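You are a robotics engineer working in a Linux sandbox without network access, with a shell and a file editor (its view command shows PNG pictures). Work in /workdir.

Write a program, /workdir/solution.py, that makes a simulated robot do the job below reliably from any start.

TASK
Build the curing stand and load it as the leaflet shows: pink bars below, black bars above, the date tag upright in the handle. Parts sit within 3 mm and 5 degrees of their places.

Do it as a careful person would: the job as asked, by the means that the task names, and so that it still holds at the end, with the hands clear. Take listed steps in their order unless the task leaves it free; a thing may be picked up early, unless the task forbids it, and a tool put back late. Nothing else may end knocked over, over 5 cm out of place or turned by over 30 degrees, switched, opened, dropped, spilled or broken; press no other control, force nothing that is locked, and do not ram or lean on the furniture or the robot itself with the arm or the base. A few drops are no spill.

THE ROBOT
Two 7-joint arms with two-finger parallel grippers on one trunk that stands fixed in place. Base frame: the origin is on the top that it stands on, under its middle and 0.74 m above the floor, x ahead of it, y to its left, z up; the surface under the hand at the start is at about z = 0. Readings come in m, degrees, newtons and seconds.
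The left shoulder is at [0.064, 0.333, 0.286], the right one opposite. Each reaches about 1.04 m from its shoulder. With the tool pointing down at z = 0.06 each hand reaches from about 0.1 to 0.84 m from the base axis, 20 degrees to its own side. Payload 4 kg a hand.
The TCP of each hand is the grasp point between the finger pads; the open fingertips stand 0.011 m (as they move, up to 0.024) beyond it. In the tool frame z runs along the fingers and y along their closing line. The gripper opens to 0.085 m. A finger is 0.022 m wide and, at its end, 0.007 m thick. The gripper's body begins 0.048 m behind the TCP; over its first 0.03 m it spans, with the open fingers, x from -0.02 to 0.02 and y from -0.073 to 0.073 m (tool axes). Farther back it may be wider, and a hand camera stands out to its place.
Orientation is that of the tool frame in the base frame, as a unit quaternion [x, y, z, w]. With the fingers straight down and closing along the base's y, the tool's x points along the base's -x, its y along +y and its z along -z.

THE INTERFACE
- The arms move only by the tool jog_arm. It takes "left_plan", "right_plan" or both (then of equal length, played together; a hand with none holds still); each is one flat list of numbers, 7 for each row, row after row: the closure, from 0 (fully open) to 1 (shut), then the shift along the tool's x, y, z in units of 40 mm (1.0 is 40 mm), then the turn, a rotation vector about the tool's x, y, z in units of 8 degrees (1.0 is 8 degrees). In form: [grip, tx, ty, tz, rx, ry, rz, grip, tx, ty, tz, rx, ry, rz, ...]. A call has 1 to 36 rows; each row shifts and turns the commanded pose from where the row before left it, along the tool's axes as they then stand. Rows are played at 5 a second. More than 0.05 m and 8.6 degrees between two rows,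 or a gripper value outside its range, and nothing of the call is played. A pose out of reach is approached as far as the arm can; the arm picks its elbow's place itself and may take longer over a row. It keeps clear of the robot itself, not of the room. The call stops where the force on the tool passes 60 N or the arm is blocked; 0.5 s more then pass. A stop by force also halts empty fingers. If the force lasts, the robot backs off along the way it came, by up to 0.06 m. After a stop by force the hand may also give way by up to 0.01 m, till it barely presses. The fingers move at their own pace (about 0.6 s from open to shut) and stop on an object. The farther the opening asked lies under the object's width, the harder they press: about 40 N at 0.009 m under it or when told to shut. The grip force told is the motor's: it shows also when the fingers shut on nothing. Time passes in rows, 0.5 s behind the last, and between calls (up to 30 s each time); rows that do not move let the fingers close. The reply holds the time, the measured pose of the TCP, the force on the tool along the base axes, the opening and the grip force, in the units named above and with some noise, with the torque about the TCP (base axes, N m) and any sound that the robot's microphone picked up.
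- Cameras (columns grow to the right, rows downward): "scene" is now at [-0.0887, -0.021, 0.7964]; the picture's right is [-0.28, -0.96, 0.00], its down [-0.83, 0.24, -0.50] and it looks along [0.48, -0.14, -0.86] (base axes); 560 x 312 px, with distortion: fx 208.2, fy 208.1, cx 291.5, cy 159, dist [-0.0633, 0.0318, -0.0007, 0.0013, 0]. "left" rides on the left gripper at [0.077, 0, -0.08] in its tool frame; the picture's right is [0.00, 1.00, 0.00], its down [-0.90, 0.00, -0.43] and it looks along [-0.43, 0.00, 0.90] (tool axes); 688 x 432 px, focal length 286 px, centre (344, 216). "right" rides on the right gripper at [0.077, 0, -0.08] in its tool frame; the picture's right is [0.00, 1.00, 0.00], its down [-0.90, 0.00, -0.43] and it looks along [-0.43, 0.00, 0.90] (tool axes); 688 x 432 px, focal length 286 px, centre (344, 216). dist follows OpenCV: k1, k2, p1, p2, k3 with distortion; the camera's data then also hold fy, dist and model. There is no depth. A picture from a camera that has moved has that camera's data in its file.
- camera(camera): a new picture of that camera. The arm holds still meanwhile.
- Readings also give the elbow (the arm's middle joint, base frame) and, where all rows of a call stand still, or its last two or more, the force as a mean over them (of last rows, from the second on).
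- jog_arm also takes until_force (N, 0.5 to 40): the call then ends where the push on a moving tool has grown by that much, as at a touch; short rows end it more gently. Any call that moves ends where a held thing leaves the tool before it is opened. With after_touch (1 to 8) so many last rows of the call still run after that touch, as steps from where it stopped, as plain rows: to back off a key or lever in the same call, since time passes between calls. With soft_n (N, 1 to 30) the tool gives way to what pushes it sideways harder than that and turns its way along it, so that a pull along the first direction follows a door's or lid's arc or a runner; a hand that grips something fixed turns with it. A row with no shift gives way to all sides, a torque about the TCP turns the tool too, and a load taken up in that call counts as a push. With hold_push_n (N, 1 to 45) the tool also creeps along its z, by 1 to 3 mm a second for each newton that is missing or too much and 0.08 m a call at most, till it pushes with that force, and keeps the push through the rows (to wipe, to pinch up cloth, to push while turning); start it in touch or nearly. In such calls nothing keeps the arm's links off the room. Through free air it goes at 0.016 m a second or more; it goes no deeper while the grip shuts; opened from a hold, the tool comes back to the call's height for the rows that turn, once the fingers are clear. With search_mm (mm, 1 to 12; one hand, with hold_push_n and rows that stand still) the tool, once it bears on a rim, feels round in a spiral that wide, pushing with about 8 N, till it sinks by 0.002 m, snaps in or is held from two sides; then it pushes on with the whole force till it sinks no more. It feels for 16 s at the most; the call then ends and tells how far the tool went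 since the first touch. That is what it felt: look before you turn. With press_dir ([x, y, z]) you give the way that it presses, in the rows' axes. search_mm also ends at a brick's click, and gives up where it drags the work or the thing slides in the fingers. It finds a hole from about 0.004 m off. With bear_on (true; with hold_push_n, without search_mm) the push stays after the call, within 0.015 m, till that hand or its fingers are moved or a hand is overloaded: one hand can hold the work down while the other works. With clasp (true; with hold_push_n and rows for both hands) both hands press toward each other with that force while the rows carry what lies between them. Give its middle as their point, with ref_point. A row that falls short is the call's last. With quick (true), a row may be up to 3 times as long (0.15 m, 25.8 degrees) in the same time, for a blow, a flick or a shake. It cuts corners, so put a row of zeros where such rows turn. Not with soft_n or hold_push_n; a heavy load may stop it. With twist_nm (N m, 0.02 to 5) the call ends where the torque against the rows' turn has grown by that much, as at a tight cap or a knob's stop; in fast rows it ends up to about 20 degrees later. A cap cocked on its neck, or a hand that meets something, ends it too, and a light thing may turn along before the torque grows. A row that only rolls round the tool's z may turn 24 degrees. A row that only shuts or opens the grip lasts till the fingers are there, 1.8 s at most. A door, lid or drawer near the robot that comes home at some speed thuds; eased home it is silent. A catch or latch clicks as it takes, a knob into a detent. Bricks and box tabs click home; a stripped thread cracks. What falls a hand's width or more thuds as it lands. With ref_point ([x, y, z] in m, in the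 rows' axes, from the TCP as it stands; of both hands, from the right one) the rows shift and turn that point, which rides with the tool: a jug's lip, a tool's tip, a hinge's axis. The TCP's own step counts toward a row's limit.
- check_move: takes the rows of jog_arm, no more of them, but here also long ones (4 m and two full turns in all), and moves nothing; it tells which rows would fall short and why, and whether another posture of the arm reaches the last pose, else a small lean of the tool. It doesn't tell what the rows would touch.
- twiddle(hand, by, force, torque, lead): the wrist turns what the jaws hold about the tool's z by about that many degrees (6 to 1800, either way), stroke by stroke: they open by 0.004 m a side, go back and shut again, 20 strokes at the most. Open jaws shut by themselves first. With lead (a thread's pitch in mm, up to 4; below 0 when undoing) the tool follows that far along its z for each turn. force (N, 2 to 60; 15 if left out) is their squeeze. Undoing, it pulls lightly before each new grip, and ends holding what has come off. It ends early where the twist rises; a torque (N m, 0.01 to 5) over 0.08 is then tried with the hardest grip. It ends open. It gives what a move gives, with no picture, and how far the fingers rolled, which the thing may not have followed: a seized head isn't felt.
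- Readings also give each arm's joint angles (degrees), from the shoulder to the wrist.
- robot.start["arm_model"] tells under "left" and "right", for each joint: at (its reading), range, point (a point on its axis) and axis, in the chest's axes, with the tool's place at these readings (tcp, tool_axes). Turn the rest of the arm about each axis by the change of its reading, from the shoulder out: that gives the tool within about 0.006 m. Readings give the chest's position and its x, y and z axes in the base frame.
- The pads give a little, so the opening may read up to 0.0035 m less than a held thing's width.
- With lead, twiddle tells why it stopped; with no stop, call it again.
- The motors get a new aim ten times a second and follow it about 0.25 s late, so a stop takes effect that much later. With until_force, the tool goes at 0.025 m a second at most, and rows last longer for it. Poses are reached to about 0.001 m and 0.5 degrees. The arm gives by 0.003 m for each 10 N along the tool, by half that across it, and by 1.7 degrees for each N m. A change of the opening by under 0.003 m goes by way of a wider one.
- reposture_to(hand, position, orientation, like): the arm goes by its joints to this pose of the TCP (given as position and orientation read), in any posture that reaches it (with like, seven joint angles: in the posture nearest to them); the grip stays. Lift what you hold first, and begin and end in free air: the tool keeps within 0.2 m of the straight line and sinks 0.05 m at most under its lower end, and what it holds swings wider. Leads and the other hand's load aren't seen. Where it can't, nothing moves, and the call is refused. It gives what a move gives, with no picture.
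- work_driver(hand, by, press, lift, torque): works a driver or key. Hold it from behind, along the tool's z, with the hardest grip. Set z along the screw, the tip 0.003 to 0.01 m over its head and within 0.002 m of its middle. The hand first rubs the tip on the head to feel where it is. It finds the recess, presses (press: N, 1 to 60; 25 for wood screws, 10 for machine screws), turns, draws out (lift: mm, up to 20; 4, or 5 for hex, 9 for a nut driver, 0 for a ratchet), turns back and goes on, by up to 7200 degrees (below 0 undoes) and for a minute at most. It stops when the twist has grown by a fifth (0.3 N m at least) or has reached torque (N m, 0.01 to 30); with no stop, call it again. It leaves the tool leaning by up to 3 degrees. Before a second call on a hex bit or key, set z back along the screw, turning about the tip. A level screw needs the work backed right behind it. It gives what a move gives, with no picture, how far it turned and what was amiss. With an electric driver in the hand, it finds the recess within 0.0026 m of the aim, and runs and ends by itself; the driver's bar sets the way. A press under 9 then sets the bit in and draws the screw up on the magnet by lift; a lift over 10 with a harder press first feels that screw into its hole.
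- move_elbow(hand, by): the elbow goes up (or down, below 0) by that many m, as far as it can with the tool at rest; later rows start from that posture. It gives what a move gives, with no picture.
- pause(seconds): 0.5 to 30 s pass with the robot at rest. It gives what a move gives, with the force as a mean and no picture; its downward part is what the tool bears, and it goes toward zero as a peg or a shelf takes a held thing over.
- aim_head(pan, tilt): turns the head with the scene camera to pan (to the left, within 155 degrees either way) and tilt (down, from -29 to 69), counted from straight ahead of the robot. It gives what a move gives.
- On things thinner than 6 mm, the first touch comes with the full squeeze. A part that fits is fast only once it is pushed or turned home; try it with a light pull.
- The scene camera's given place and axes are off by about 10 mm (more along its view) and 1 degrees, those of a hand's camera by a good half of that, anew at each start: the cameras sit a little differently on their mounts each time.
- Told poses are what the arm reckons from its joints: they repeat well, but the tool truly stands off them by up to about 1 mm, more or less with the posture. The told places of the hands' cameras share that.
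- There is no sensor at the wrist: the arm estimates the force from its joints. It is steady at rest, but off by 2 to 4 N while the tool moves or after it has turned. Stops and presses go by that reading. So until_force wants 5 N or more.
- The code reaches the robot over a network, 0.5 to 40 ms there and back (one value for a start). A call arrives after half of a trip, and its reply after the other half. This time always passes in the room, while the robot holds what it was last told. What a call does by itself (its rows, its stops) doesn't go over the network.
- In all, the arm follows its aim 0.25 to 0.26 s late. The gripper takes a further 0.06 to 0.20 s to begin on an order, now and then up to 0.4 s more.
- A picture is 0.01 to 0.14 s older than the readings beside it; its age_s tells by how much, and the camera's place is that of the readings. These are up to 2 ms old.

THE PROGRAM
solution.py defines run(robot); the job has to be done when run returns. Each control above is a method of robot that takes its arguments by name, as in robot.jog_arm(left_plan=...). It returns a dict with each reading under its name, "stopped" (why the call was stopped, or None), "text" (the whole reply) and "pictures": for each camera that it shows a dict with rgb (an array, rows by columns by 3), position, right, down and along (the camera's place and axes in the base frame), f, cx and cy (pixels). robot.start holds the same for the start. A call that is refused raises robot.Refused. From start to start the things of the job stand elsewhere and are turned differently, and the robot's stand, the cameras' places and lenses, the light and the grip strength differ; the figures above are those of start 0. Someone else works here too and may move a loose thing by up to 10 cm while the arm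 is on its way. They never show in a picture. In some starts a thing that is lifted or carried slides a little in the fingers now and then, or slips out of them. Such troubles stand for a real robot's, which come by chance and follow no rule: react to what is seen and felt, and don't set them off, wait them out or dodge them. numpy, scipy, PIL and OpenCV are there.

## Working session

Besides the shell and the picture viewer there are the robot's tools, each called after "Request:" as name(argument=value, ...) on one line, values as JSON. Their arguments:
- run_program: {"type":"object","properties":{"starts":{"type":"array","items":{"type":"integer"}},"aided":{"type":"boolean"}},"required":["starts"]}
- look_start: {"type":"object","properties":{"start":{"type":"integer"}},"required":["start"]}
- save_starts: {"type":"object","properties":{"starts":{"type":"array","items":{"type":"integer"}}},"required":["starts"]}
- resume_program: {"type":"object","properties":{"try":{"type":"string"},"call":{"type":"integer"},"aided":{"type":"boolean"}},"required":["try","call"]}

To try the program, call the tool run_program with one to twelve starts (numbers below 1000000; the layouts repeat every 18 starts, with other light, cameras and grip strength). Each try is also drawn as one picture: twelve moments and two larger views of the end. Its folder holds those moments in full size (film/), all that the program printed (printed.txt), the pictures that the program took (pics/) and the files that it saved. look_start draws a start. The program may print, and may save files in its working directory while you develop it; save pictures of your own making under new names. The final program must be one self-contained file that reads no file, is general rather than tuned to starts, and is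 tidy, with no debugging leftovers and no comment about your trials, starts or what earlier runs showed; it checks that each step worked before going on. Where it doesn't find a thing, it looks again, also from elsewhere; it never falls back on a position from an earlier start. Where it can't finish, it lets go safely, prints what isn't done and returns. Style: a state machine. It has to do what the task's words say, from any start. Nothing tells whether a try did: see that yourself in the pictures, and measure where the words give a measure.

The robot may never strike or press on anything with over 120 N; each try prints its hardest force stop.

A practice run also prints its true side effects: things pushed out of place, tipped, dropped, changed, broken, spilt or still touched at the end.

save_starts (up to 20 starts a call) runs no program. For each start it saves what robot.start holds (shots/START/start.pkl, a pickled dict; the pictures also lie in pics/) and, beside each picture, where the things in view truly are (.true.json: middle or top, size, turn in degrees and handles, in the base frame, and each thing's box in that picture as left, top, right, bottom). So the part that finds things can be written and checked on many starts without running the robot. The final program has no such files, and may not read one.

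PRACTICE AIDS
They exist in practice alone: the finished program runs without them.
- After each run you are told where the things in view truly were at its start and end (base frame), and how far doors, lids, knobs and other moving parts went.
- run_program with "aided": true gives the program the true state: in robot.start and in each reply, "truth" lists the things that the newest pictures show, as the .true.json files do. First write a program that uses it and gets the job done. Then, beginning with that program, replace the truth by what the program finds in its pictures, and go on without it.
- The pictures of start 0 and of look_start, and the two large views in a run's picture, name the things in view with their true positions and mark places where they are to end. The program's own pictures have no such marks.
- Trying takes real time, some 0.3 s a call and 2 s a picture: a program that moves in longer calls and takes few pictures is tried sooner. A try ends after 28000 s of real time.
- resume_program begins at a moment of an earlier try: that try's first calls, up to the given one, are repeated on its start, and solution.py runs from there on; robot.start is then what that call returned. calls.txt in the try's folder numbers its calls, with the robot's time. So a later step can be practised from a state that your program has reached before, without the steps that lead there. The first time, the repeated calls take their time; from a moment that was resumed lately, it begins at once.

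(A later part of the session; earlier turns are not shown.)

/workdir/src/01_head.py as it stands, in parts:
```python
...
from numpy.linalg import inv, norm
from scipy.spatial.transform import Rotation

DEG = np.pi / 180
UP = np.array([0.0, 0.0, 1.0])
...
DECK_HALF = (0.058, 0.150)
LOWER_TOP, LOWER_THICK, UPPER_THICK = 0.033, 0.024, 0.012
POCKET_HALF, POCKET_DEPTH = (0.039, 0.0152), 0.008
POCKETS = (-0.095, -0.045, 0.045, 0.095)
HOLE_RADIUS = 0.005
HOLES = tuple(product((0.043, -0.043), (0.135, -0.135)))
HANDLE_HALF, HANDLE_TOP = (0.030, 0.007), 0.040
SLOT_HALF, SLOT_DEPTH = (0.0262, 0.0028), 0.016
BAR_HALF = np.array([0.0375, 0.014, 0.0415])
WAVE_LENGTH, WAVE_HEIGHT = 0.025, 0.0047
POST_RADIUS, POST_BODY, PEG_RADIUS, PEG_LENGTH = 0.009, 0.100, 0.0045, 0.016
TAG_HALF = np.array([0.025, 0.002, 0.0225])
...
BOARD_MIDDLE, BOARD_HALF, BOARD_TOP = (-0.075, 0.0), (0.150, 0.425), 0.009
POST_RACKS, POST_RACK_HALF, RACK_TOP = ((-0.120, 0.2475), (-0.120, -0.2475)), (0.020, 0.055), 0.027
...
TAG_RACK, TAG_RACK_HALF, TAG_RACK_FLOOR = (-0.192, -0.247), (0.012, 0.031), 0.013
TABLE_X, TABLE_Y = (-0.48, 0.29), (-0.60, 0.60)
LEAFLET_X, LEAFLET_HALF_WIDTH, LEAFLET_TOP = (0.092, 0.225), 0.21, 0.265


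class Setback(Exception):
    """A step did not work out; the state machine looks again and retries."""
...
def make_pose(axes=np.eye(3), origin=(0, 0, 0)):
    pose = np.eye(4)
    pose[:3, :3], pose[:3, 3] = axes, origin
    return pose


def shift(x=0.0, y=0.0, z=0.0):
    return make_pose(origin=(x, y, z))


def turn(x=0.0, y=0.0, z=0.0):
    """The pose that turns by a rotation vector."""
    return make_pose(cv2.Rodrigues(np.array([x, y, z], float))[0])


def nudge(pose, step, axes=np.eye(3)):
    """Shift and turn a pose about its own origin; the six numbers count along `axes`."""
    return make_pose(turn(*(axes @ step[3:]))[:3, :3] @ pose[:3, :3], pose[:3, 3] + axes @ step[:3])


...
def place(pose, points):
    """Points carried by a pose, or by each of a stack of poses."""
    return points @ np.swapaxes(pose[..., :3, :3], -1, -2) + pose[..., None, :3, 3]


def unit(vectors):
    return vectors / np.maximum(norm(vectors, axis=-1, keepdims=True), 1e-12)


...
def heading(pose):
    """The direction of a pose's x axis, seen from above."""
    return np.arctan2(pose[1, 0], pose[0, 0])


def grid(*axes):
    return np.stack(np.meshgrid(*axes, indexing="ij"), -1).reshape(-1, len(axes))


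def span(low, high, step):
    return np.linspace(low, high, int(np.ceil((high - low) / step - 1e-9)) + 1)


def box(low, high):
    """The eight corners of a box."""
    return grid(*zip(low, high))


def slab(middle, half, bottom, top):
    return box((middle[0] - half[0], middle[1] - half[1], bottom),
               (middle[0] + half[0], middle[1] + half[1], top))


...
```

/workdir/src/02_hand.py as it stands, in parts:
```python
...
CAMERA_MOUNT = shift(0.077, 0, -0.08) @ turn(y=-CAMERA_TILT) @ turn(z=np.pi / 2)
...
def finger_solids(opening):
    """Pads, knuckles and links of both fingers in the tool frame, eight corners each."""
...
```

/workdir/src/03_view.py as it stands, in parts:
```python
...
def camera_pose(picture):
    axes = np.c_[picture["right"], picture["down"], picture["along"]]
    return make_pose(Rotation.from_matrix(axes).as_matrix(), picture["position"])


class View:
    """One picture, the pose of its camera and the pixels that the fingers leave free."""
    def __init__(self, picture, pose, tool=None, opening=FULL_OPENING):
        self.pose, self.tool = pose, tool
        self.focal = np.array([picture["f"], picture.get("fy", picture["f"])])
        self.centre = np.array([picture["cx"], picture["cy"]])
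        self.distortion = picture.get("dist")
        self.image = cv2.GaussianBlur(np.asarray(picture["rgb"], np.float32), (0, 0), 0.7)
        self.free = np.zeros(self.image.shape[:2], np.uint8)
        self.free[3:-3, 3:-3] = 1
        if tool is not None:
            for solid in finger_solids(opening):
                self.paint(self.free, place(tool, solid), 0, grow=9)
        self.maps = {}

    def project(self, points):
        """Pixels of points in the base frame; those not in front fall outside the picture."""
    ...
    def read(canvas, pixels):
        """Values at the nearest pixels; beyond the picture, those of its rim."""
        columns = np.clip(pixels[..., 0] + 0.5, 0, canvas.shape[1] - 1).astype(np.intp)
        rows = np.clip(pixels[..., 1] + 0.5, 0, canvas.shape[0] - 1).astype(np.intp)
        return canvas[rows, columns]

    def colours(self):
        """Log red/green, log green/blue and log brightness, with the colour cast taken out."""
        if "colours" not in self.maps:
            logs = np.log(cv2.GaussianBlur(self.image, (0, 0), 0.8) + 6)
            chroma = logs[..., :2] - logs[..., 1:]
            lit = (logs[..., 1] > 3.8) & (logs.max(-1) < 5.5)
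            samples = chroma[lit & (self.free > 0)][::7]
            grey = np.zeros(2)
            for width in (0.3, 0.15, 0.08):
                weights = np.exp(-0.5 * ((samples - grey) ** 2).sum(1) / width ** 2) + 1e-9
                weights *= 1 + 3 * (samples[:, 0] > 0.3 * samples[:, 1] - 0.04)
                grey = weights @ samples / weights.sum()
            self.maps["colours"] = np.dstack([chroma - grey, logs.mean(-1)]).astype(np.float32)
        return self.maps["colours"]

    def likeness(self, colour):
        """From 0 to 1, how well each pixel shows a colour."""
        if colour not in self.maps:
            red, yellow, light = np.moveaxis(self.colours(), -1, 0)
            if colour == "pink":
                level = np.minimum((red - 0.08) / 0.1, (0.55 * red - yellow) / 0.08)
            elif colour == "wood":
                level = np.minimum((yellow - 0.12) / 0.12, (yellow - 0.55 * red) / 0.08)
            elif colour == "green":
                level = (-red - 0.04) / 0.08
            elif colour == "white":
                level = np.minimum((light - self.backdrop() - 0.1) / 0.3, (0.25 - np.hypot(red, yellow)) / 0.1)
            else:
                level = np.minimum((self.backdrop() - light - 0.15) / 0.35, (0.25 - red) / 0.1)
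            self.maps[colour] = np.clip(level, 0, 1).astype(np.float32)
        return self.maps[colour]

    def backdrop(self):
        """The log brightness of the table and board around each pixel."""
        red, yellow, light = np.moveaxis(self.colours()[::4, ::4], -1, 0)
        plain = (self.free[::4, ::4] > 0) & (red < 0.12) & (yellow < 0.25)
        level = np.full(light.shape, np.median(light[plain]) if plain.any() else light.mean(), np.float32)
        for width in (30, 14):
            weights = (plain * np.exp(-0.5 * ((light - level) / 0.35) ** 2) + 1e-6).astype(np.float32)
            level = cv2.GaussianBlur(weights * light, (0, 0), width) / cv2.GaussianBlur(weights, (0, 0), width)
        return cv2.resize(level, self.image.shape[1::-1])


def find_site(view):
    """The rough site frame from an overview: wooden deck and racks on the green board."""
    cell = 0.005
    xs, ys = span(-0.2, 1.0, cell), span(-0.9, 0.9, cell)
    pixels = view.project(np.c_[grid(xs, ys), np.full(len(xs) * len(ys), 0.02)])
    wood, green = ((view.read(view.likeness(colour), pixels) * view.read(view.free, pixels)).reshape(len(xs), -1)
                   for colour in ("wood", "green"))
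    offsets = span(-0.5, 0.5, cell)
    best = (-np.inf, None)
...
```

```bash
cd /workdir && cat > src/04_fit.py <<'EOF'
# ------------------------------------------------------------------------------- outlines
# An outline has one row for each edge point: the point and the normals of the two faces there.

def edge(start, end, first, second, step=0.005):
    count = max(2, round(norm(np.subtract(end, start)) / step))
    points = start + (np.arange(count)[:, None] + 0.5) / count * np.subtract(end, start)
    return np.stack(np.broadcast_arrays(points, np.array(first, float), np.array(second, float)), 1)


def rectangle(middle, half, height, face=1, walls=1, step=0.005):
    """The edges round a level face that looks up or down; the walls look outward or inward."""
    edges = []
    for axis, side in product((0, 1), (1, -1)):
        out, along = side * np.eye(3)[axis], np.eye(3)[1 - axis]
        centre = np.r_[middle, height] + half[axis] * out
        edges.append(edge(centre - half[1 - axis] * along, centre + half[1 - axis] * along,
                          face * UP, walls * out, step))
    return np.vstack(edges)


def circle(middle, radius, height, face=1, walls=1, count=14):
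    angles = np.arange(count) * 2 * np.pi / count
    out = np.c_[np.cos(angles), np.sin(angles), 0 * angles]
    return np.stack(np.broadcast_arrays(np.r_[middle, height] + radius * out, face * UP, walls * out), 1)


def uprights(half, bottom, top, step=0.005):
    """The four upright edges of a box."""
    return np.vstack([edge((x * half[0], y * half[1], bottom), (x * half[0], y * half[1], top),
                           (x, 0, 0), (0, y, 0), step) for x, y in product((1, -1), repeat=2)])


def bar_outline():
    x = span(-BAR_HALF[0] + 0.002, BAR_HALF[0] - 0.002, 0.003)
    phase = 2 * np.pi * x / WAVE_LENGTH
    z = BAR_HALF[2] - WAVE_HEIGHT * (1 - np.cos(phase)) / 2
    tops = unit(np.c_[np.pi * WAVE_HEIGHT / WAVE_LENGTH * np.sin(phase), 0 * x, 1 + 0 * x])
    trough = BAR_HALF[2] - WAVE_HEIGHT
    edges = [rectangle((0, 0), BAR_HALF, -BAR_HALF[2], face=-1, step=0.004), uprights(BAR_HALF, -BAR_HALF[2], trough)]
    for side in (1, -1):
        edges.append(np.stack(np.broadcast_arrays(np.c_[x, side * BAR_HALF[1] + 0 * x, z], tops, (0, side, 0)), 1))
        edges.append(edge((side * BAR_HALF[0], -BAR_HALF[1], trough), (side * BAR_HALF[0], BAR_HALF[1], trough),
                          UP, (side, 0, 0), 0.004))
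    return np.vstack(edges)


def tag_outline():
    return np.vstack([rectangle((0, 0), TAG_HALF, face * TAG_HALF[2], face, step=0.002) for face in (1, -1)]
                     + [uprights(TAG_HALF, -TAG_HALF[2], TAG_HALF[2], 0.003)])


def post_outline(eye):
    """A post's rims, and the flanks that it shows to a camera at `eye` in its own frame."""
    toward = unit(eye * (1, 1, 0))
    shoulder, tip = POST_BODY / 2, POST_BODY / 2 + PEG_LENGTH
    edges = [circle((0, 0), POST_RADIUS, face * shoulder, face, count=20) for face in (1, -1)]
    edges += [circle((0, 0), PEG_RADIUS - 0.0008, face * tip, face, count=10) for face in (1, -1)]
    for side in (1, -1):
        out = side * np.cross(UP, toward)
        for radius, low, high, step in ((POST_RADIUS, -shoulder, shoulder, 0.004),
                                        (PEG_RADIUS, shoulder, tip - 0.002, 0.002),
                                        (PEG_RADIUS, 0.002 - tip, -shoulder, 0.002)):
            edges.append(edge(radius * out + low * UP, radius * out + high * UP, toward, out, step))
    return np.vstack(edges)


def deck_outline(upper):
    rim = rectangle((0, 0), DECK_HALF, 0)
    edges = [circle(hole, HOLE_RADIUS, 0, walls=-1) for hole in HOLES]
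    edges += [rectangle((0, y), POCKET_HALF, 0, walls=-1) for y in POCKETS]
    if upper:
        return np.vstack([rim, *edges, rectangle((0, 0), HANDLE_HALF, HANDLE_TOP, step=0.003),
                          rectangle((0, 0), SLOT_HALF, HANDLE_TOP, walls=-1, step=0.003)])
    beside_cradle = (np.abs(rim[:, 0, :2]) < (0.04, 0.105)).any(1)
    return np.vstack([rim[~beside_cradle], *edges])


# ------------------------------------------------------------------------------- fitting

def hidden(eye, points, solids):
    """Which points lie behind one of the boxes, as seen from `eye`."""
    if not len(solids):
        return np.zeros(len(points), bool)
    corners = np.array(solids)
    to_cube = inv(corners[:, (4, 2, 1)] - corners[:, :1])
    start = (eye - corners[:, :1]) @ to_cube
    ray = (points - eye) @ to_cube + 1e-12
    near, far = -start / ray, (1 - start) / ray
    enter, leave = np.minimum(near, far).max(-1), np.maximum(near, far).min(-1)
    return ((enter < leave) & (leave > 0) & (enter < 1 - 0.002 / norm(points - eye, axis=1))).any(0)


def trace(shape, pose, axes, view, solids):
    """The visible edge points' pixels and normals, and how a step of the pose moves them."""
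    eye = view.pose[:3, 3]
    own_eye = (eye - pose[:3, 3]) @ pose[:3, :3]
    outline = shape.outline(own_eye)
    facing = np.einsum("nkd,nd->nk", outline[:, 1:], unit(own_eye - outline[:, 0]))
    outline = outline[(facing[:, 0] if shape.bright_top else facing.max(1)) > 0.08]
    points = place(pose, outline[:, 0])
    pixels = view.project(points)
    seen = view.read(view.free, pixels) > 0
    seen[seen] = ~hidden(eye, points[seen], [*solids, *place(pose, shape.screens[:, None]).reshape(-1, 8, 3)])
    outline, points, pixels = outline[seen], points[seen], pixels[seen]
    across = np.cross(points - eye, np.cross(outline[:, 1], outline[:, 2]) @ pose[:3, :3].T)
    across *= np.sign((across * (outline[:, 2] @ pose[:3, :3].T)).sum(1) + 1e-15)[:, None]
    flat = across @ view.pose[:3, :2]
    depth = (points - eye) @ view.pose[:3, 2]
    slope = across * (view.focal[0] / (depth * norm(flat, axis=1) + 1e-15))[:, None]
    return pixels, unit(flat), np.c_[slope @ axes, np.cross(points - pose[:3, 3], slope) @ axes]


def survey_edges(shape, pose, axes, views, solids, spread):
    """Edge strength on both sides of every edge point in all views, in half pixels."""
    traces = [(view, *trace(shape, pose, axes, view, solids)) for view in views]
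    slopes = np.vstack([slope for *_, slope in traces])
    if len(slopes) < 12:
        return None
    radius = int(np.clip(2.5 * np.percentile(norm(slopes * spread, axis=1), 80) + 4, 4, 60))
    return slopes, np.vstack([view.profiles(pixels, normals, radius, shape.bright_top)
                              for view, pixels, normals, _ in traces if len(pixels)])


@dataclass
class Fit:
    pose: np.ndarray
    support: float = 0.0
    count: int = 0
    sigma: np.ndarray = field(default_factory=lambda: np.ones(6))


SAMPLES = np.r_[np.zeros((1, 6)), np.random.default_rng(0).normal(size=(500, 6))]


def fit(shape, guess, spread, views, solids=(), axes=np.eye(3), scales=(1, 0.45, 0.2)):
    """The pose near a guess at which the outline lies on edges in the views.

    `spread` is the guess's uncertainty: three shifts and three turns, along `axes`.  The best
    of many sampled steps is taken at ever finer scales, then least squares finish the job.
    """
    pose, spread, drift = guess, np.array(spread, float), np.zeros(6)
    for scale in scales:
        edges = survey_edges(shape, pose, axes, views, solids, scale * spread)
        if edges is None:
            return Fit(guess)
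        slopes, strength = edges
        width, steps = strength.shape[1], SAMPLES * spread * scale
        strength = cv2.GaussianBlur(strength, (0, 1), width / 28)
        offsets = np.clip(2 * steps.astype(np.float32) @ slopes.T.astype(np.float32) + width / 2, 0, width - 1)
        scores = strength.ravel()[offsets.astype(np.int32) + width * np.arange(len(slopes), dtype=np.int32)].mean(1)
        step = steps[np.argmax(scores * np.exp(-0.008 * (((drift + steps) / spread) ** 2).sum(1)))]
        pose, drift = nudge(pose, step, axes), drift + step
    for tolerance in (1.5, 0.9, 0.6, 0.5):
        edges = survey_edges(shape, pose, axes, views, solids, np.zeros(6))
        if edges is None:
            return Fit(guess)
        slopes, strength = edges
        offsets, peaks = nearest_peaks(strength, tolerance)
        step = np.zeros(6)
        for _ in range(4):
            weights = peaks / (1 + ((offsets - slopes @ step) / tolerance) ** 2) ** 2
            normal = (slopes.T * weights) @ slopes + np.diag(4 / spread ** 2)
            step = np.linalg.solve(normal, (slopes.T * weights) @ offsets - 4 * drift / spread ** 2)
        pose, drift = nudge(pose, step, axes), drift + step
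    support = np.mean(peaks * np.exp(-0.5 * ((offsets - slopes @ step) / 0.8) ** 2))
    return Fit(pose, support, len(slopes), 2 * np.sqrt(np.diag(inv(normal))))


def nearest_peaks(strength, tolerance):
    """Offset in pixels and height of each profile's best peak near its middle."""
    offsets = (np.arange(1, strength.shape[1] - 1) - strength.shape[1] // 2) / 2
    left, middle, right = strength[:, :-2], strength[:, 1:-1], strength[:, 2:]
    heights = middle * ((middle >= left) & (middle > right))
    best = np.argmax(heights * np.exp(-0.5 * (offsets / (1.5 * tolerance)) ** 2), 1)
    left, middle, right, heights = (values[np.arange(len(best)), best] for values in (left, middle, right, heights))
    return offsets[best] + np.clip(0.25 * (left - right) / np.minimum(left - 2 * middle + right, -1e-6), -0.25, 0.25), heights


EOF
python3 - <<'EOF'
import re
s=open('/workdir/src/03_view.py').read()
s=s.replace('''        self.pose, self.tool = pose, tool
''','''        self.picture, self.pose, self.tool = picture, pose, tool
''')
s=s.replace('''    def colours(self):''','''    def profiles(self, pixels, normals, radius, falling):
        """From 0 to 1, how much of an edge there is at each half pixel along the normals."""
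        if "slopes" not in self.maps:
            self.maps["slopes"] = [cv2.Sobel(self.image, -1, dx, 1 - dx, scale=0.125) for dx in (1, 0)]
        spots = (pixels[:, None] + np.arange(-2 * radius, 2 * radius + 1)[:, None] / 2 * normals[:, None]).astype(np.float32)
        dx, dy = (cv2.remap(slope, spots, None, cv2.INTER_CUBIC) for slope in self.maps["slopes"])
        nx, ny = normals.T.astype(np.float32)[..., None, None]
        across, along = dx * nx + dy * ny, dy * nx - dx * ny
        power = np.einsum("nsc,nsc->ns", across, across)
        size = power / np.sqrt(power + np.einsum("nsc,nsc->ns", along, along) + 1e-6)
        if falling:
            size *= across[..., 0] < 0
        size = np.maximum(size - 0.8 * cv2.blur(size, (15, 1), borderType=cv2.BORDER_REPLICATE), 0)
        level = cv2.blur(cv2.remap(self.image[..., 1], spots, None, cv2.INTER_NEAREST), (4 * radius + 1, 1)).mean(1, keepdims=True)
        return size / (size + 0.5 + 0.02 * level)

    def colours(self):''')
open('/workdir/src/03_view.py','w').write(s)
EOF
cat > dev/off.py <<'EOF'
import glob,pickle,json,time,sys
exec(''.join(open(f).read() for f in sorted(glob.glob('/workdir/src/*.py'))))
np.set_printoptions(precision=2,suppress=True,linewidth=200)
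LOGS={int(f.split('start')[1].split('/')[0]):f for f in glob.glob('/workdir/runs/00[67]_start*/log.pkl')}
def truth(s): return json.load(open(f'/workdir/shots/{s%18}/pics/000_scene.true.json'))['things']
def mkview(side,r,p,mount=CAMERA_MOUNT):
    tool=make_pose((camera_pose(p)@inv(CAMERA_MOUNT))[:3,:3],r[side+'_position'])
    return View(p,tool@mount,tool,r[side+'_grip_width'])
def draw(im,view,shape,pose,solids=(),col=(0,255,255),sc=1):
    px,n,_=trace(shape,pose,np.eye(3),view,solids)
    for q in px: cv2.circle(im,tuple(np.round(((q+0.5)*sc-0.5)*8).astype(int)),6,col,-1,cv2.LINE_AA,3)
def bgr(view,sc=1,gamma=1):
    im=np.array(view.picture['rgb'])[...,::-1].copy()
    if gamma!=1: im=(255*(im/255.)**gamma).astype('u1')
    return cv2.resize(im,None,fx=sc,fy=sc,interpolation=cv2.INTER_CUBIC) if sc!=1 else im
def sheet(ims,cols,fn='/workdir/pics/m.png'):
    H=max(i.shape[0] for i in ims);W=max(i.shape[1] for i in ims)
    ims=[np.pad(i,((0,H-i.shape[0]+2),(0,W-i.shape[1]+2),(0,0))) for i in ims]
    ims+=[ims[0]*0]*(-len(ims)%cols)
    cv2.imwrite(fn,np.vstack([np.hstack(ims[i:i+cols]) for i in range(0,len(ims),cols)]))
EOF
cat > dev/t_cal.py <<'EOF'
exec(open('/workdir/dev/off.py').read())
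from types import SimpleNamespace as NS
from scipy.optimize import least_squares
O=deck_outline(False)
LOW=NS(outline=lambda eye:O,bright_top=True,screens=np.zeros((0,8,3)))
res={}
for s,f in sorted(LOGS.items()):
    site,L=pickle.load(open(f,'rb'))
    tr=[t for t in truth(s) if t['name']=='lower deck'][0]['centre']
    for side in ('left','right'):
        V=[mkview(side,r,p) for sd,t,r,p in L if sd==side and t[0]=='c']
        t0=time.time()
        F=[fit(LOW,site@shift(z=LOWER_TOP),(0.014,0.014,0.004,0.015,0.015,0.03),[v],scales=(1,0.6,0.35,0.2,0.1)) for v in V]
        P=O[::7,0]
        def f_(x):
            W=shift(tr[0],tr[1],LOWER_TOP)@make_pose(turn(z=x[8])[:3,:3],(x[6],x[7],0))
            M=CAMERA_MOUNT@nudge(np.eye(4),x[:6])
            return np.concatenate([(v.project(place(v.pose@inv(v.tool@M)@W,P))-v.project(place(k.pose,P))).ravel() for v,k in zip(V,F)])
        r=least_squares(f_,np.zeros(9),x_scale=0.01)
        print(s,side,np.array([k.support for k in F]),[k.count for k in F],r.x*1000,'rms %.2f'%np.sqrt(np.mean(r.fun**2)),round(time.time()-t0,1))
        res[s,side]=CAMERA_MOUNT@nudge(np.eye(4),r.x[:6])
pickle.dump(res,open('/workdir/dev/mounts.pkl','wb'))
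EOF
python3 dev/t_cal.py
```

```text
0 left [0.83 0.84 0.82 0.82] [284, 222, 236, 284] [-1.64  1.53  9.87 -3.07 -2.08  4.97  0.84  0.03 -1.37] rms 0.13 0.1
0 right [0.87 0.89 0.86 0.87] [284, 236, 246, 284] [-3.64 -4.1  -0.04  0.79  3.13 -5.67  0.31 -0.1   2.36] rms 0.05 0.1
2 left [0.8  0.79 0.8  0.79] [284, 198, 234, 281] [ 5.13 -3.4   9.63 -4.57 -2.34  1.83  0.6   0.62  2.91] rms 0.32 0.1
2 right [0.86 0.89 0.86 0.87] [284, 224, 232, 284] [-6.   -0.89  8.49  6.31  3.07  5.19  0.41  1.3   1.66] rms 0.10 0.1
3 left [0.89 0.89 0.86 0.88] [284, 208, 247, 284] [  6.48   1.95  -0.07   2.36  -2.03 -11.12   0.36   0.23  -0.23] rms 0.11 0.1
3 right [0.8  0.81 0.81 0.78] [284, 263, 229, 284] [  1.14  -4.01   7.1    3.15 -12.81  10.1    0.61  -1.08  -6.77] rms 0.12 0.1
7 left [0.84 0.86 0.83 0.84] [284, 254, 247, 284] [ 4.08 -4.29  0.59  8.08  3.83  0.95 -0.12 -0.43  0.41] rms 0.07 0.1
7 right [0.84 0.83 0.81 0.8 ] [284, 210, 247, 284] [ 2.2   0.6   2.09 -4.61  4.61  0.2  -0.24  0.06  1.61] rms 0.14 0.1
8 left [0.79 0.81 0.79 0.78] [284, 210, 253, 284] [-0.82 -1.44  1.02 -3.26 10.87 -8.53  0.45  0.25  4.83] rms 0.15 0.1
8 right [0.87 0.88 0.86 0.87] [284, 238, 231, 284] [ 1.35  1.32  8.59 -7.07 -3.12  4.37  0.16 -0.    0.32] rms 0.08 0.1
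10 left [0.86 0.86 0.86 0.86] [284, 225, 228, 283] [  6.18   1.78   2.56  -3.5  -13.15  -4.18   0.5   -0.25  -2.62] rms 0.13 0.1
10 right [0.87 0.88 0.86 0.87] [284, 202, 241, 281] [-5.21  6.06  0.66  2.75 -9.62  6.75 -0.64  0.11  0.22] rms 0.05 0.1
11 left [0.83 0.83 0.83 0.82] [284, 236, 247, 284] [ -4.98  -3.06  -5.18  -0.52  -0.61 -16.31  -0.17   1.81   9.38] rms 0.17 0.1
11 right [0.89 0.91 0.87 0.88] [284, 236, 242, 284] [-4.21 -6.28  8.73  1.3   4.23 -5.45 -0.35 -0.08  2.4 ] rms 0.13 0.1
12 left [0.8  0.84 0.81 0.8 ] [284, 236, 253, 284] [ 2.13 -6.2  -6.02 -1.53  0.74 -3.38  0.03  0.01  0.87] rms 0.23 0.1
12 right [0.49 0.89 0.87 0.87] [284, 254, 250, 284] [  24.81  -11.61   -4.19  -23.76 -105.98  275.3     6.94  -11.74 -307.46] rms 3.27 0.1
15 left [0.87 0.88 0.87 0.87] [284, 212, 245, 284] [-2.11 -0.45  4.93  1.54 -5.76 -5.29 -0.38  0.17 -2.38] rms 0.10 0.1
15 right [0.86 0.88 0.86 0.85] [284, 238, 238, 284] [ 2.33  3.66 -2.3  -1.57  8.36 -7.32 -0.87  0.63  3.62] rms 0.07 0.1
16 left [0.37 0.84 0.84 0.84] [284, 210, 236, 280] [  23.59   -0.05    4.15   -6.7  -133.51  341.77  -20.54  -13.8  -378.68] rms 6.21 0.1
16 right [0.87 0.88 0.86 0.86] [284, 230, 230, 284] [ 1.35 -4.52  0.8  -4.46  4.41  3.16  0.1  -0.12 -2.83] rms 0.07 0.1
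```

```bash
cd /workdir && cat > dev/t_crop.py <<'EOF'
exec(open('/workdir/dev/off.py').read())
M=pickle.load(open('dev/mounts.pkl','rb'))
ims=[]
for s,f in sorted(LOGS.items()):
    site,L=pickle.load(open(f,'rb'))
    V=[mkview(sd,r,p,M[s,sd] if abs(M[s,sd][:3,3]-CAMERA_MOUNT[:3,3]).max()<0.012 else CAMERA_MOUNT) for sd,t,r,p in L[1:] if t[0]=='s']
    for t in truth(s):
        if t['name']=='charcoal soap' and t['centre'][2]<0.045:
            c=np.array(t['centre']);row=[]
            for v in V:
                q=v.project(c)
                if v.read(v.free,q):
                    im=cv2.getRectSubPix(bgr(v),(130,130),tuple(map(float,q)));cv2.putText(im,str(s),(2,12),0,0.45,(0,255,255));row.append(im)
            row=(row+[np.zeros((130,130,3),'u1')]*5)[:5];ims.append(np.hstack(row))
sheet(ims,2)
EOF
python3 dev/t_crop.py
```

```text
(no output)
```

View /workdir/pics/m.png

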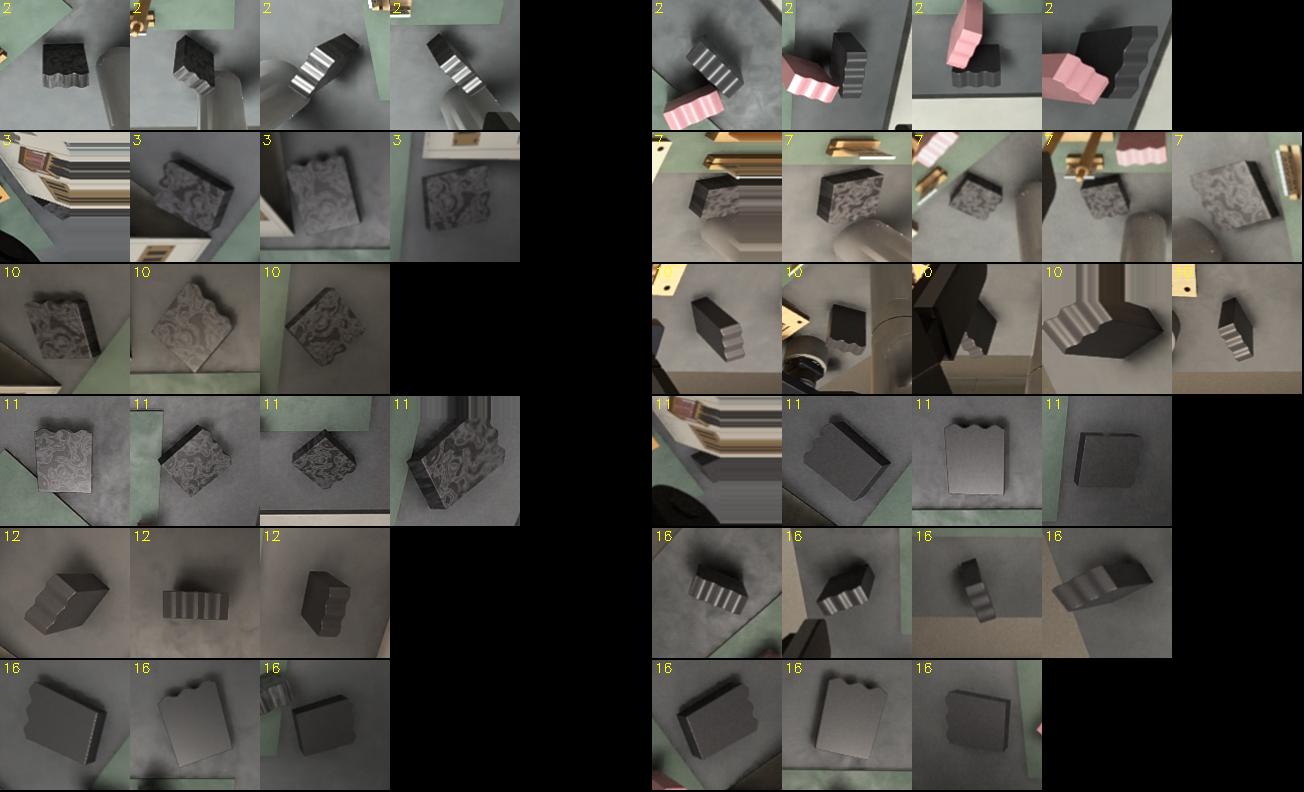

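```bash
cd /workdir && cat > src/05_parts.py <<'EOF'
# ------------------------------------------------------------------------------- the parts

@dataclass(eq=False)
class Shape:
    """A kind of part.

    `rests` lists how it can lie about: the half size and the height of the outline that it
    shows from above, and the poses over the ground that have this outline.
    """
    name: str
    colour: str
    outline: object
    solids: np.ndarray
    rests: tuple = ()
    symmetries: tuple = (np.eye(4), turn(z=np.pi))
    bright_top: bool = False

    @property
    def screens(self):
        return self.solids[1:] if self.bright_top else self.solids[:0]


def fixed(outline):
    return lambda eye: outline


def lying_flat(half):
    return ((half[0] + half[2]) / 2,) * 2, 2 * half[1], [
        shift(z=half[1]) @ turn(z=k * np.pi / 2) @ turn(x=np.pi / 2) for k in range(4)]


def bar_shape(colour):
    standing = [shift(z=BAR_HALF[2]), shift(z=BAR_HALF[2]) @ turn(x=np.pi),
                shift(z=BAR_HALF[0]) @ turn(y=np.pi / 2), shift(z=BAR_HALF[0]) @ turn(y=-np.pi / 2)]
    return Shape(f"{colour} bar", colour, fixed(bar_outline()), np.array([box(-BAR_HALF, BAR_HALF)]),
                 ((BAR_HALF[:2], 2 * BAR_HALF[2] - WAVE_HEIGHT / 2, standing), lying_flat(BAR_HALF)))


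POST_HALF = POST_BODY / 2 + PEG_LENGTH
PINK_BAR, BLACK_BAR = bar_shape("pink"), bar_shape("black")
POST = Shape("post", "wood", post_outline,
             np.array([slab((0, 0), (POST_RADIUS,) * 2, -POST_BODY / 2, POST_BODY / 2),
                       slab((0, 0), (PEG_RADIUS,) * 2, -POST_HALF, POST_HALF)]),
             (((POST_BODY / 2, POST_RADIUS), POST_RADIUS, [shift(z=POST_RADIUS) @ turn(y=np.pi / 2)]),))
TAG = Shape("date tag", "white", fixed(tag_outline()), np.array([box(-TAG_HALF, TAG_HALF)]), (lying_flat(TAG_HALF),))
LOWER_DECK = Shape("lower deck", "wood", fixed(deck_outline(False)),
                   np.array([slab((0, 0), DECK_HALF, -LOWER_THICK, 0)]), bright_top=True)
UPPER_DECK = Shape("upper deck", "pale", fixed(deck_outline(True)),
                   np.array([slab((0, 0), DECK_HALF, -UPPER_THICK, 0), slab((0, 0), HANDLE_HALF, 0, HANDLE_TOP)]),
                   ((DECK_HALF, UPPER_THICK, [shift(z=UPPER_THICK)]),), bright_top=True)


def carry(pose, solids):
    return list(place(pose, solids.reshape(-1, 3)).reshape(-1, 8, 3))


def fixture_solids(site):
    """Board, cradle, racks, leaflet and wall, and the robot's own columns."""
    solids = [slab(BOARD_MIDDLE, BOARD_HALF, 0, BOARD_TOP), slab((0, 0), DECK_HALF, 0, LOWER_TOP),
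              slab((0, 0), np.add(DECK_HALF, 0.012), 0, CRADLE_TOP), slab(TAG_RACK, TAG_RACK_HALF, 0, TAG_RACK_TOP),
              box((TABLE_X[1], -1, 0), (TABLE_X[1] + 0.3, 1, 1))]
    solids += [slab(rack, POST_RACK_HALF, 0, RACK_TOP) for rack in POST_RACKS]
    steps = np.linspace(0, 1, 14)
    solids += [box((np.interp(low, (0, 1), LEAFLET_X), -LEAFLET_HALF_WIDTH, 0),
                   (TABLE_X[1], LEAFLET_HALF_WIDTH, high * LEAFLET_TOP)) for low, high in zip(steps, steps[1:])]
    return carry(site, np.array(solids)) + [slab(*column) for column in ROBOT_COLUMNS]


def calibrate(views, site):
    """The camera's mount and the site frame that make all views of the lower deck agree."""
    guess, spread = site @ shift(z=LOWER_TOP), (0.012, 0.012, 0.004, 0.015, 0.015, 0.03)
    scales = (1, 0.6, 0.35, 0.2, 0.1)
    guess = max((fit(LOWER_DECK, guess @ shift(*offset), spread, views[:1], scales=scales)
                 for offset in product((-0.02, 0, 0.02), repeat=2)), key=lambda found: found.support).pose
    marks = LOWER_DECK.outline(UP)[::5, 0]
    sightings = []
    for view in views:
        found = fit(LOWER_DECK, guess, spread, [view], scales=scales)
        if found.support > 0.65 and found.count > 110:
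            pixels = view.project(place(found.pose, marks))
            seen = view.read(view.free, pixels) > 0
            sightings.append((view, marks[seen], pixels[seen]))
    if len(sightings) < 3:
        raise Setback("the lower deck does not show well enough")

    def unpack(x):
        return CAMERA_MOUNT @ nudge(np.eye(4), x[:6]), shift(x[6], x[7]) @ turn(z=x[8])

    def misses(x):
        mount, frame = unpack(x)
        return np.concatenate([100 * x[:6], *[
            (view.project(place(view.pose @ inv(view.tool @ mount) @ frame @ shift(z=LOWER_TOP), points)) - pixels).ravel()
            for view, points, pixels in sightings]])

    result = least_squares(misses, np.r_[np.zeros(6), guess[:2, 3], heading(guess)], x_scale=0.01, loss="soft_l1")
    if np.median(np.abs(result.fun)) > 1.0:
        raise Setback("the views of the lower deck do not agree")
    return unpack(result.x)


def propose(shape, views, ground, low, high, count):
    """Likely places of a part between two corners: level outlines of its size and colour."""
    cell = 0.002
    xs, ys = np.arange(low[0], high[0], cell), np.arange(low[1], high[1], cell)
    plan = grid(xs, ys)
    floor = ground.height(plan, 0.01)
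    proposals = []
    for half, height, poses in shape.rests:
        sums = np.zeros((len(xs), len(ys), 4), np.float32)
        for view in views:
            sums += view.ground_plan(np.c_[plan, floor + height].reshape(len(xs), -1, 3), shape.colour)
        sums = cv2.GaussianBlur(sums, (0, 0), 1.2)[::2, ::2]
        cosine, sine, colour = np.moveaxis(sums[..., :3] / (sums[..., 3:] + 0.15), -1, 0)
        offsets = 2 * cell * np.arange(-(reach := int(norm(half) / cell / 2) + 2), reach + 1)
        yaws = np.arange(0, np.pi / (2 if half[0] == half[1] else 1), 0.005 / max(half))
        scores = []
        for yaw in yaws:
            beyond = (np.abs(grid(offsets, offsets) @ turn(z=yaw)[:2, :2]) - half).reshape(len(offsets), -1, 2)
            sides = np.exp(-0.5 * (beyond / 0.0025) ** 2) * (beyond[..., ::-1] < 0)
            outline = (sides[..., 0] - sides[..., 1]) / sides.sum()
            inside = (beyond < -0.002).all(-1)
            edges = cv2.filter2D(np.cos(2 * yaw) * cosine + np.sin(2 * yaw) * sine, -1, outline)
            scores.append(edges * cv2.filter2D(colour, -1, inside / inside.sum()))
        best, turns = np.max(scores, 0), np.argmax(scores, 0)
        rows, columns = np.nonzero((best == cv2.dilate(best, np.ones((9, 9)))) & (best > 0.004))
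        for row, column in sorted(zip(rows, columns), key=lambda spot: -best[spot])[:count]:
            spot = np.array([xs[2 * row], ys[2 * column]])
            base = shift(*spot, ground.height(spot, 0.01)) @ turn(z=yaws[turns[row, column]])
            proposals.append((best[row, column], [base @ pose for pose in poses]))
    return proposals


EOF
python3 - <<'EOF'
s=open('/workdir/src/03_view.py').read()
i=s.index('    def likeness(');j=s.index('def find_site')
s=s[:i]+'''    def likeness(self, colour):
        """From 0 to 1, how well each pixel shows a colour; glossy black can look any grey."""
        if colour not in self.maps:
            red, yellow, light = np.moveaxis(self.colours(), -1, 0)
            if colour == "pink":
                level = np.minimum((red - 0.08) / 0.1, (0.55 * red - yellow) / 0.08)
            elif colour == "wood":
                level = np.minimum((yellow - 0.12) / 0.12, (yellow - 0.55 * red) / 0.08)
            elif colour == "pale":
                level = np.maximum(self.likeness("wood"), np.minimum((light - 5.1) / 0.2, (0.12 - red) / 0.06))
            elif colour == "green":
                level = (-red - 0.04) / 0.08
            elif colour == "white":
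                level = np.minimum((light - np.median(light) - 0.2) / 0.3, (0.25 - np.hypot(red, yellow)) / 0.1)
            else:
                level = 1 - self.likeness("pink") - self.likeness("wood") - self.likeness("green")
            self.maps[colour] = np.clip(level, 0, 1).astype(np.float32)
        return self.maps[colour]

    def ground_plan(self, points, colour):
        """For a grid of points: edge direction (as a doubled angle), colour and weight."""
        pixels = self.project(points).astype(np.float32)
        weight = cv2.erode(self.read(self.free, pixels), np.ones((3, 3))).astype(np.float32)
        plan = np.log(cv2.remap(self.image, pixels, None, cv2.INTER_LINEAR) + 20)
        dx, dy = (cv2.Sobel(plan, -1, k, 1 - k, scale=0.125) for k in (0, 1))
        xx, yy, xy = (np.einsum("ijc,ijc->ij", a, b) for a, b in ((dx, dx), (dy, dy), (dx, dy)))
        scale = weight / (xx + yy + 0.05 ** 2)
        return np.dstack([(xx - yy) * scale, 2 * xy * scale, self.read(self.likeness(colour), pixels) * weight, weight])


'''+s[j:]
open('/workdir/src/03_view.py','w').write(s)
s=open('/workdir/src/01_head.py').read()
s=s.replace('from scipy.spatial','from scipy.optimize import least_squares\nfrom scipy.spatial')
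s=s.replace('TABLE_X, TABLE_Y','TAG_RACK_TOP, CRADLE_TOP = 0.027, 0.021\nTABLE_X, TABLE_Y')
s=s.replace('''0.21, 0.265
''','''0.21, 0.265
ROBOT_COLUMNS = (((0.0, 0.0), (0.05, 0.05), 0, 0.14), ((-0.08, 0.0), (0.06, 0.06), 0, 1.0),
                 ((0.06, 0.33), (0.05, 0.05), 0, 0.36), ((0.06, -0.33), (0.05, 0.05), 0, 0.36))
''')
open('/workdir/src/01_head.py','w').write(s)
EOF
cat >> dev/off.py <<'EOF'
def load(s):
    site,L=pickle.load(open(LOGS[s],'rb'))
    V=[];fr=[]
    for side in ('left','right'):
        E=sorted([e for e in L if e[0]==side],key=lambda e:e[1])
        vs=[mkview(side,r,p) for sd,t,r,p in E]
        mount,frame=calibrate(vs,site);fr.append(frame)
        for (sd,t,r,p) in E:
            v=mkview(side,r,p,mount);v.tag=sd[0]+t;V.append(v)
    return fr,V
def wire(im,view,c,col=(0,255,255),sc=1):
    q=(view.project(c)+0.5)*sc-0.5
    for i in range(8):
        for k in (1,2,4):
            if not i&k: cv2.line(im,tuple(np.round(q[i]*8).astype(int)),tuple(np.round(q[i|k]*8).astype(int)),col,1,cv2.LINE_AA,3)
EOF
cat > dev/t_cal.py <<'EOF'
exec(open('/workdir/dev/off.py').read())
for s in sorted(LOGS):
    t0=time.time();fr,V=load(s)
    tr=[t for t in truth(s) if t['name']=='lower deck'][0]['centre']
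    print(s,[(1000*(f[:2,3]-tr[:2]),round(float(heading(f)/DEG),2)) for f in fr],round(time.time()-t0,1))
    if s==15:
        ims=[]
        for v in (V[8],V[10],V[13],V[15]):
            im=bgr(v,1.4)
            for c in fixture_solids(fr[1]):
                if (place(inv(v.pose),c)[:,2]>0.02).all(): wire(im,v,c,sc=1.4)
            for c in finger_solids(0.085): wire(im,v,place(v.tool,c),(0,0,255),sc=1.4)
            ims.append(im)
        sheet(ims,2)
EOF
python3 dev/t_cal.py
```

```text
0 [(array([0.79, 0.  ]), -0.07), (array([ 0.36, -0.17]), 0.05)] 1.0
2 [(array([0.39, 0.39]), 0.05), (array([0.44, 1.22]), 0.06)] 1.0
3 [(array([0.39, 0.23]), 0.03), (array([ 0.63, -0.77]), 0.0)] 0.9
7 [(array([-0.12, -0.45]), -0.02), (array([-0.34,  0.14]), 0.15)] 0.9
8 [(array([0.26, 0.08]), 0.02), (array([ 0.14, -0.02]), 0.01)] 0.8
10 [(array([ 0.52, -0.15]), -0.03), (array([-0.66,  0.21]), 0.1)] 0.8
11 [(array([-0.26,  1.62]), 0.16), (array([-0.36, -0.09]), 0.03)] 0.8
12 [(array([-0.07, -0.1 ]), -0.05), (array([-0.18, -0.61]), -0.02)] 0.8
15 [(array([-0.34,  0.19]), -0.04), (array([-0.83,  0.61]), 0.12)] 0.8
16 [(array([0.9 , 0.41]), 0.14), (array([ 0.05, -0.  ]), -0.01)] 0.9
```

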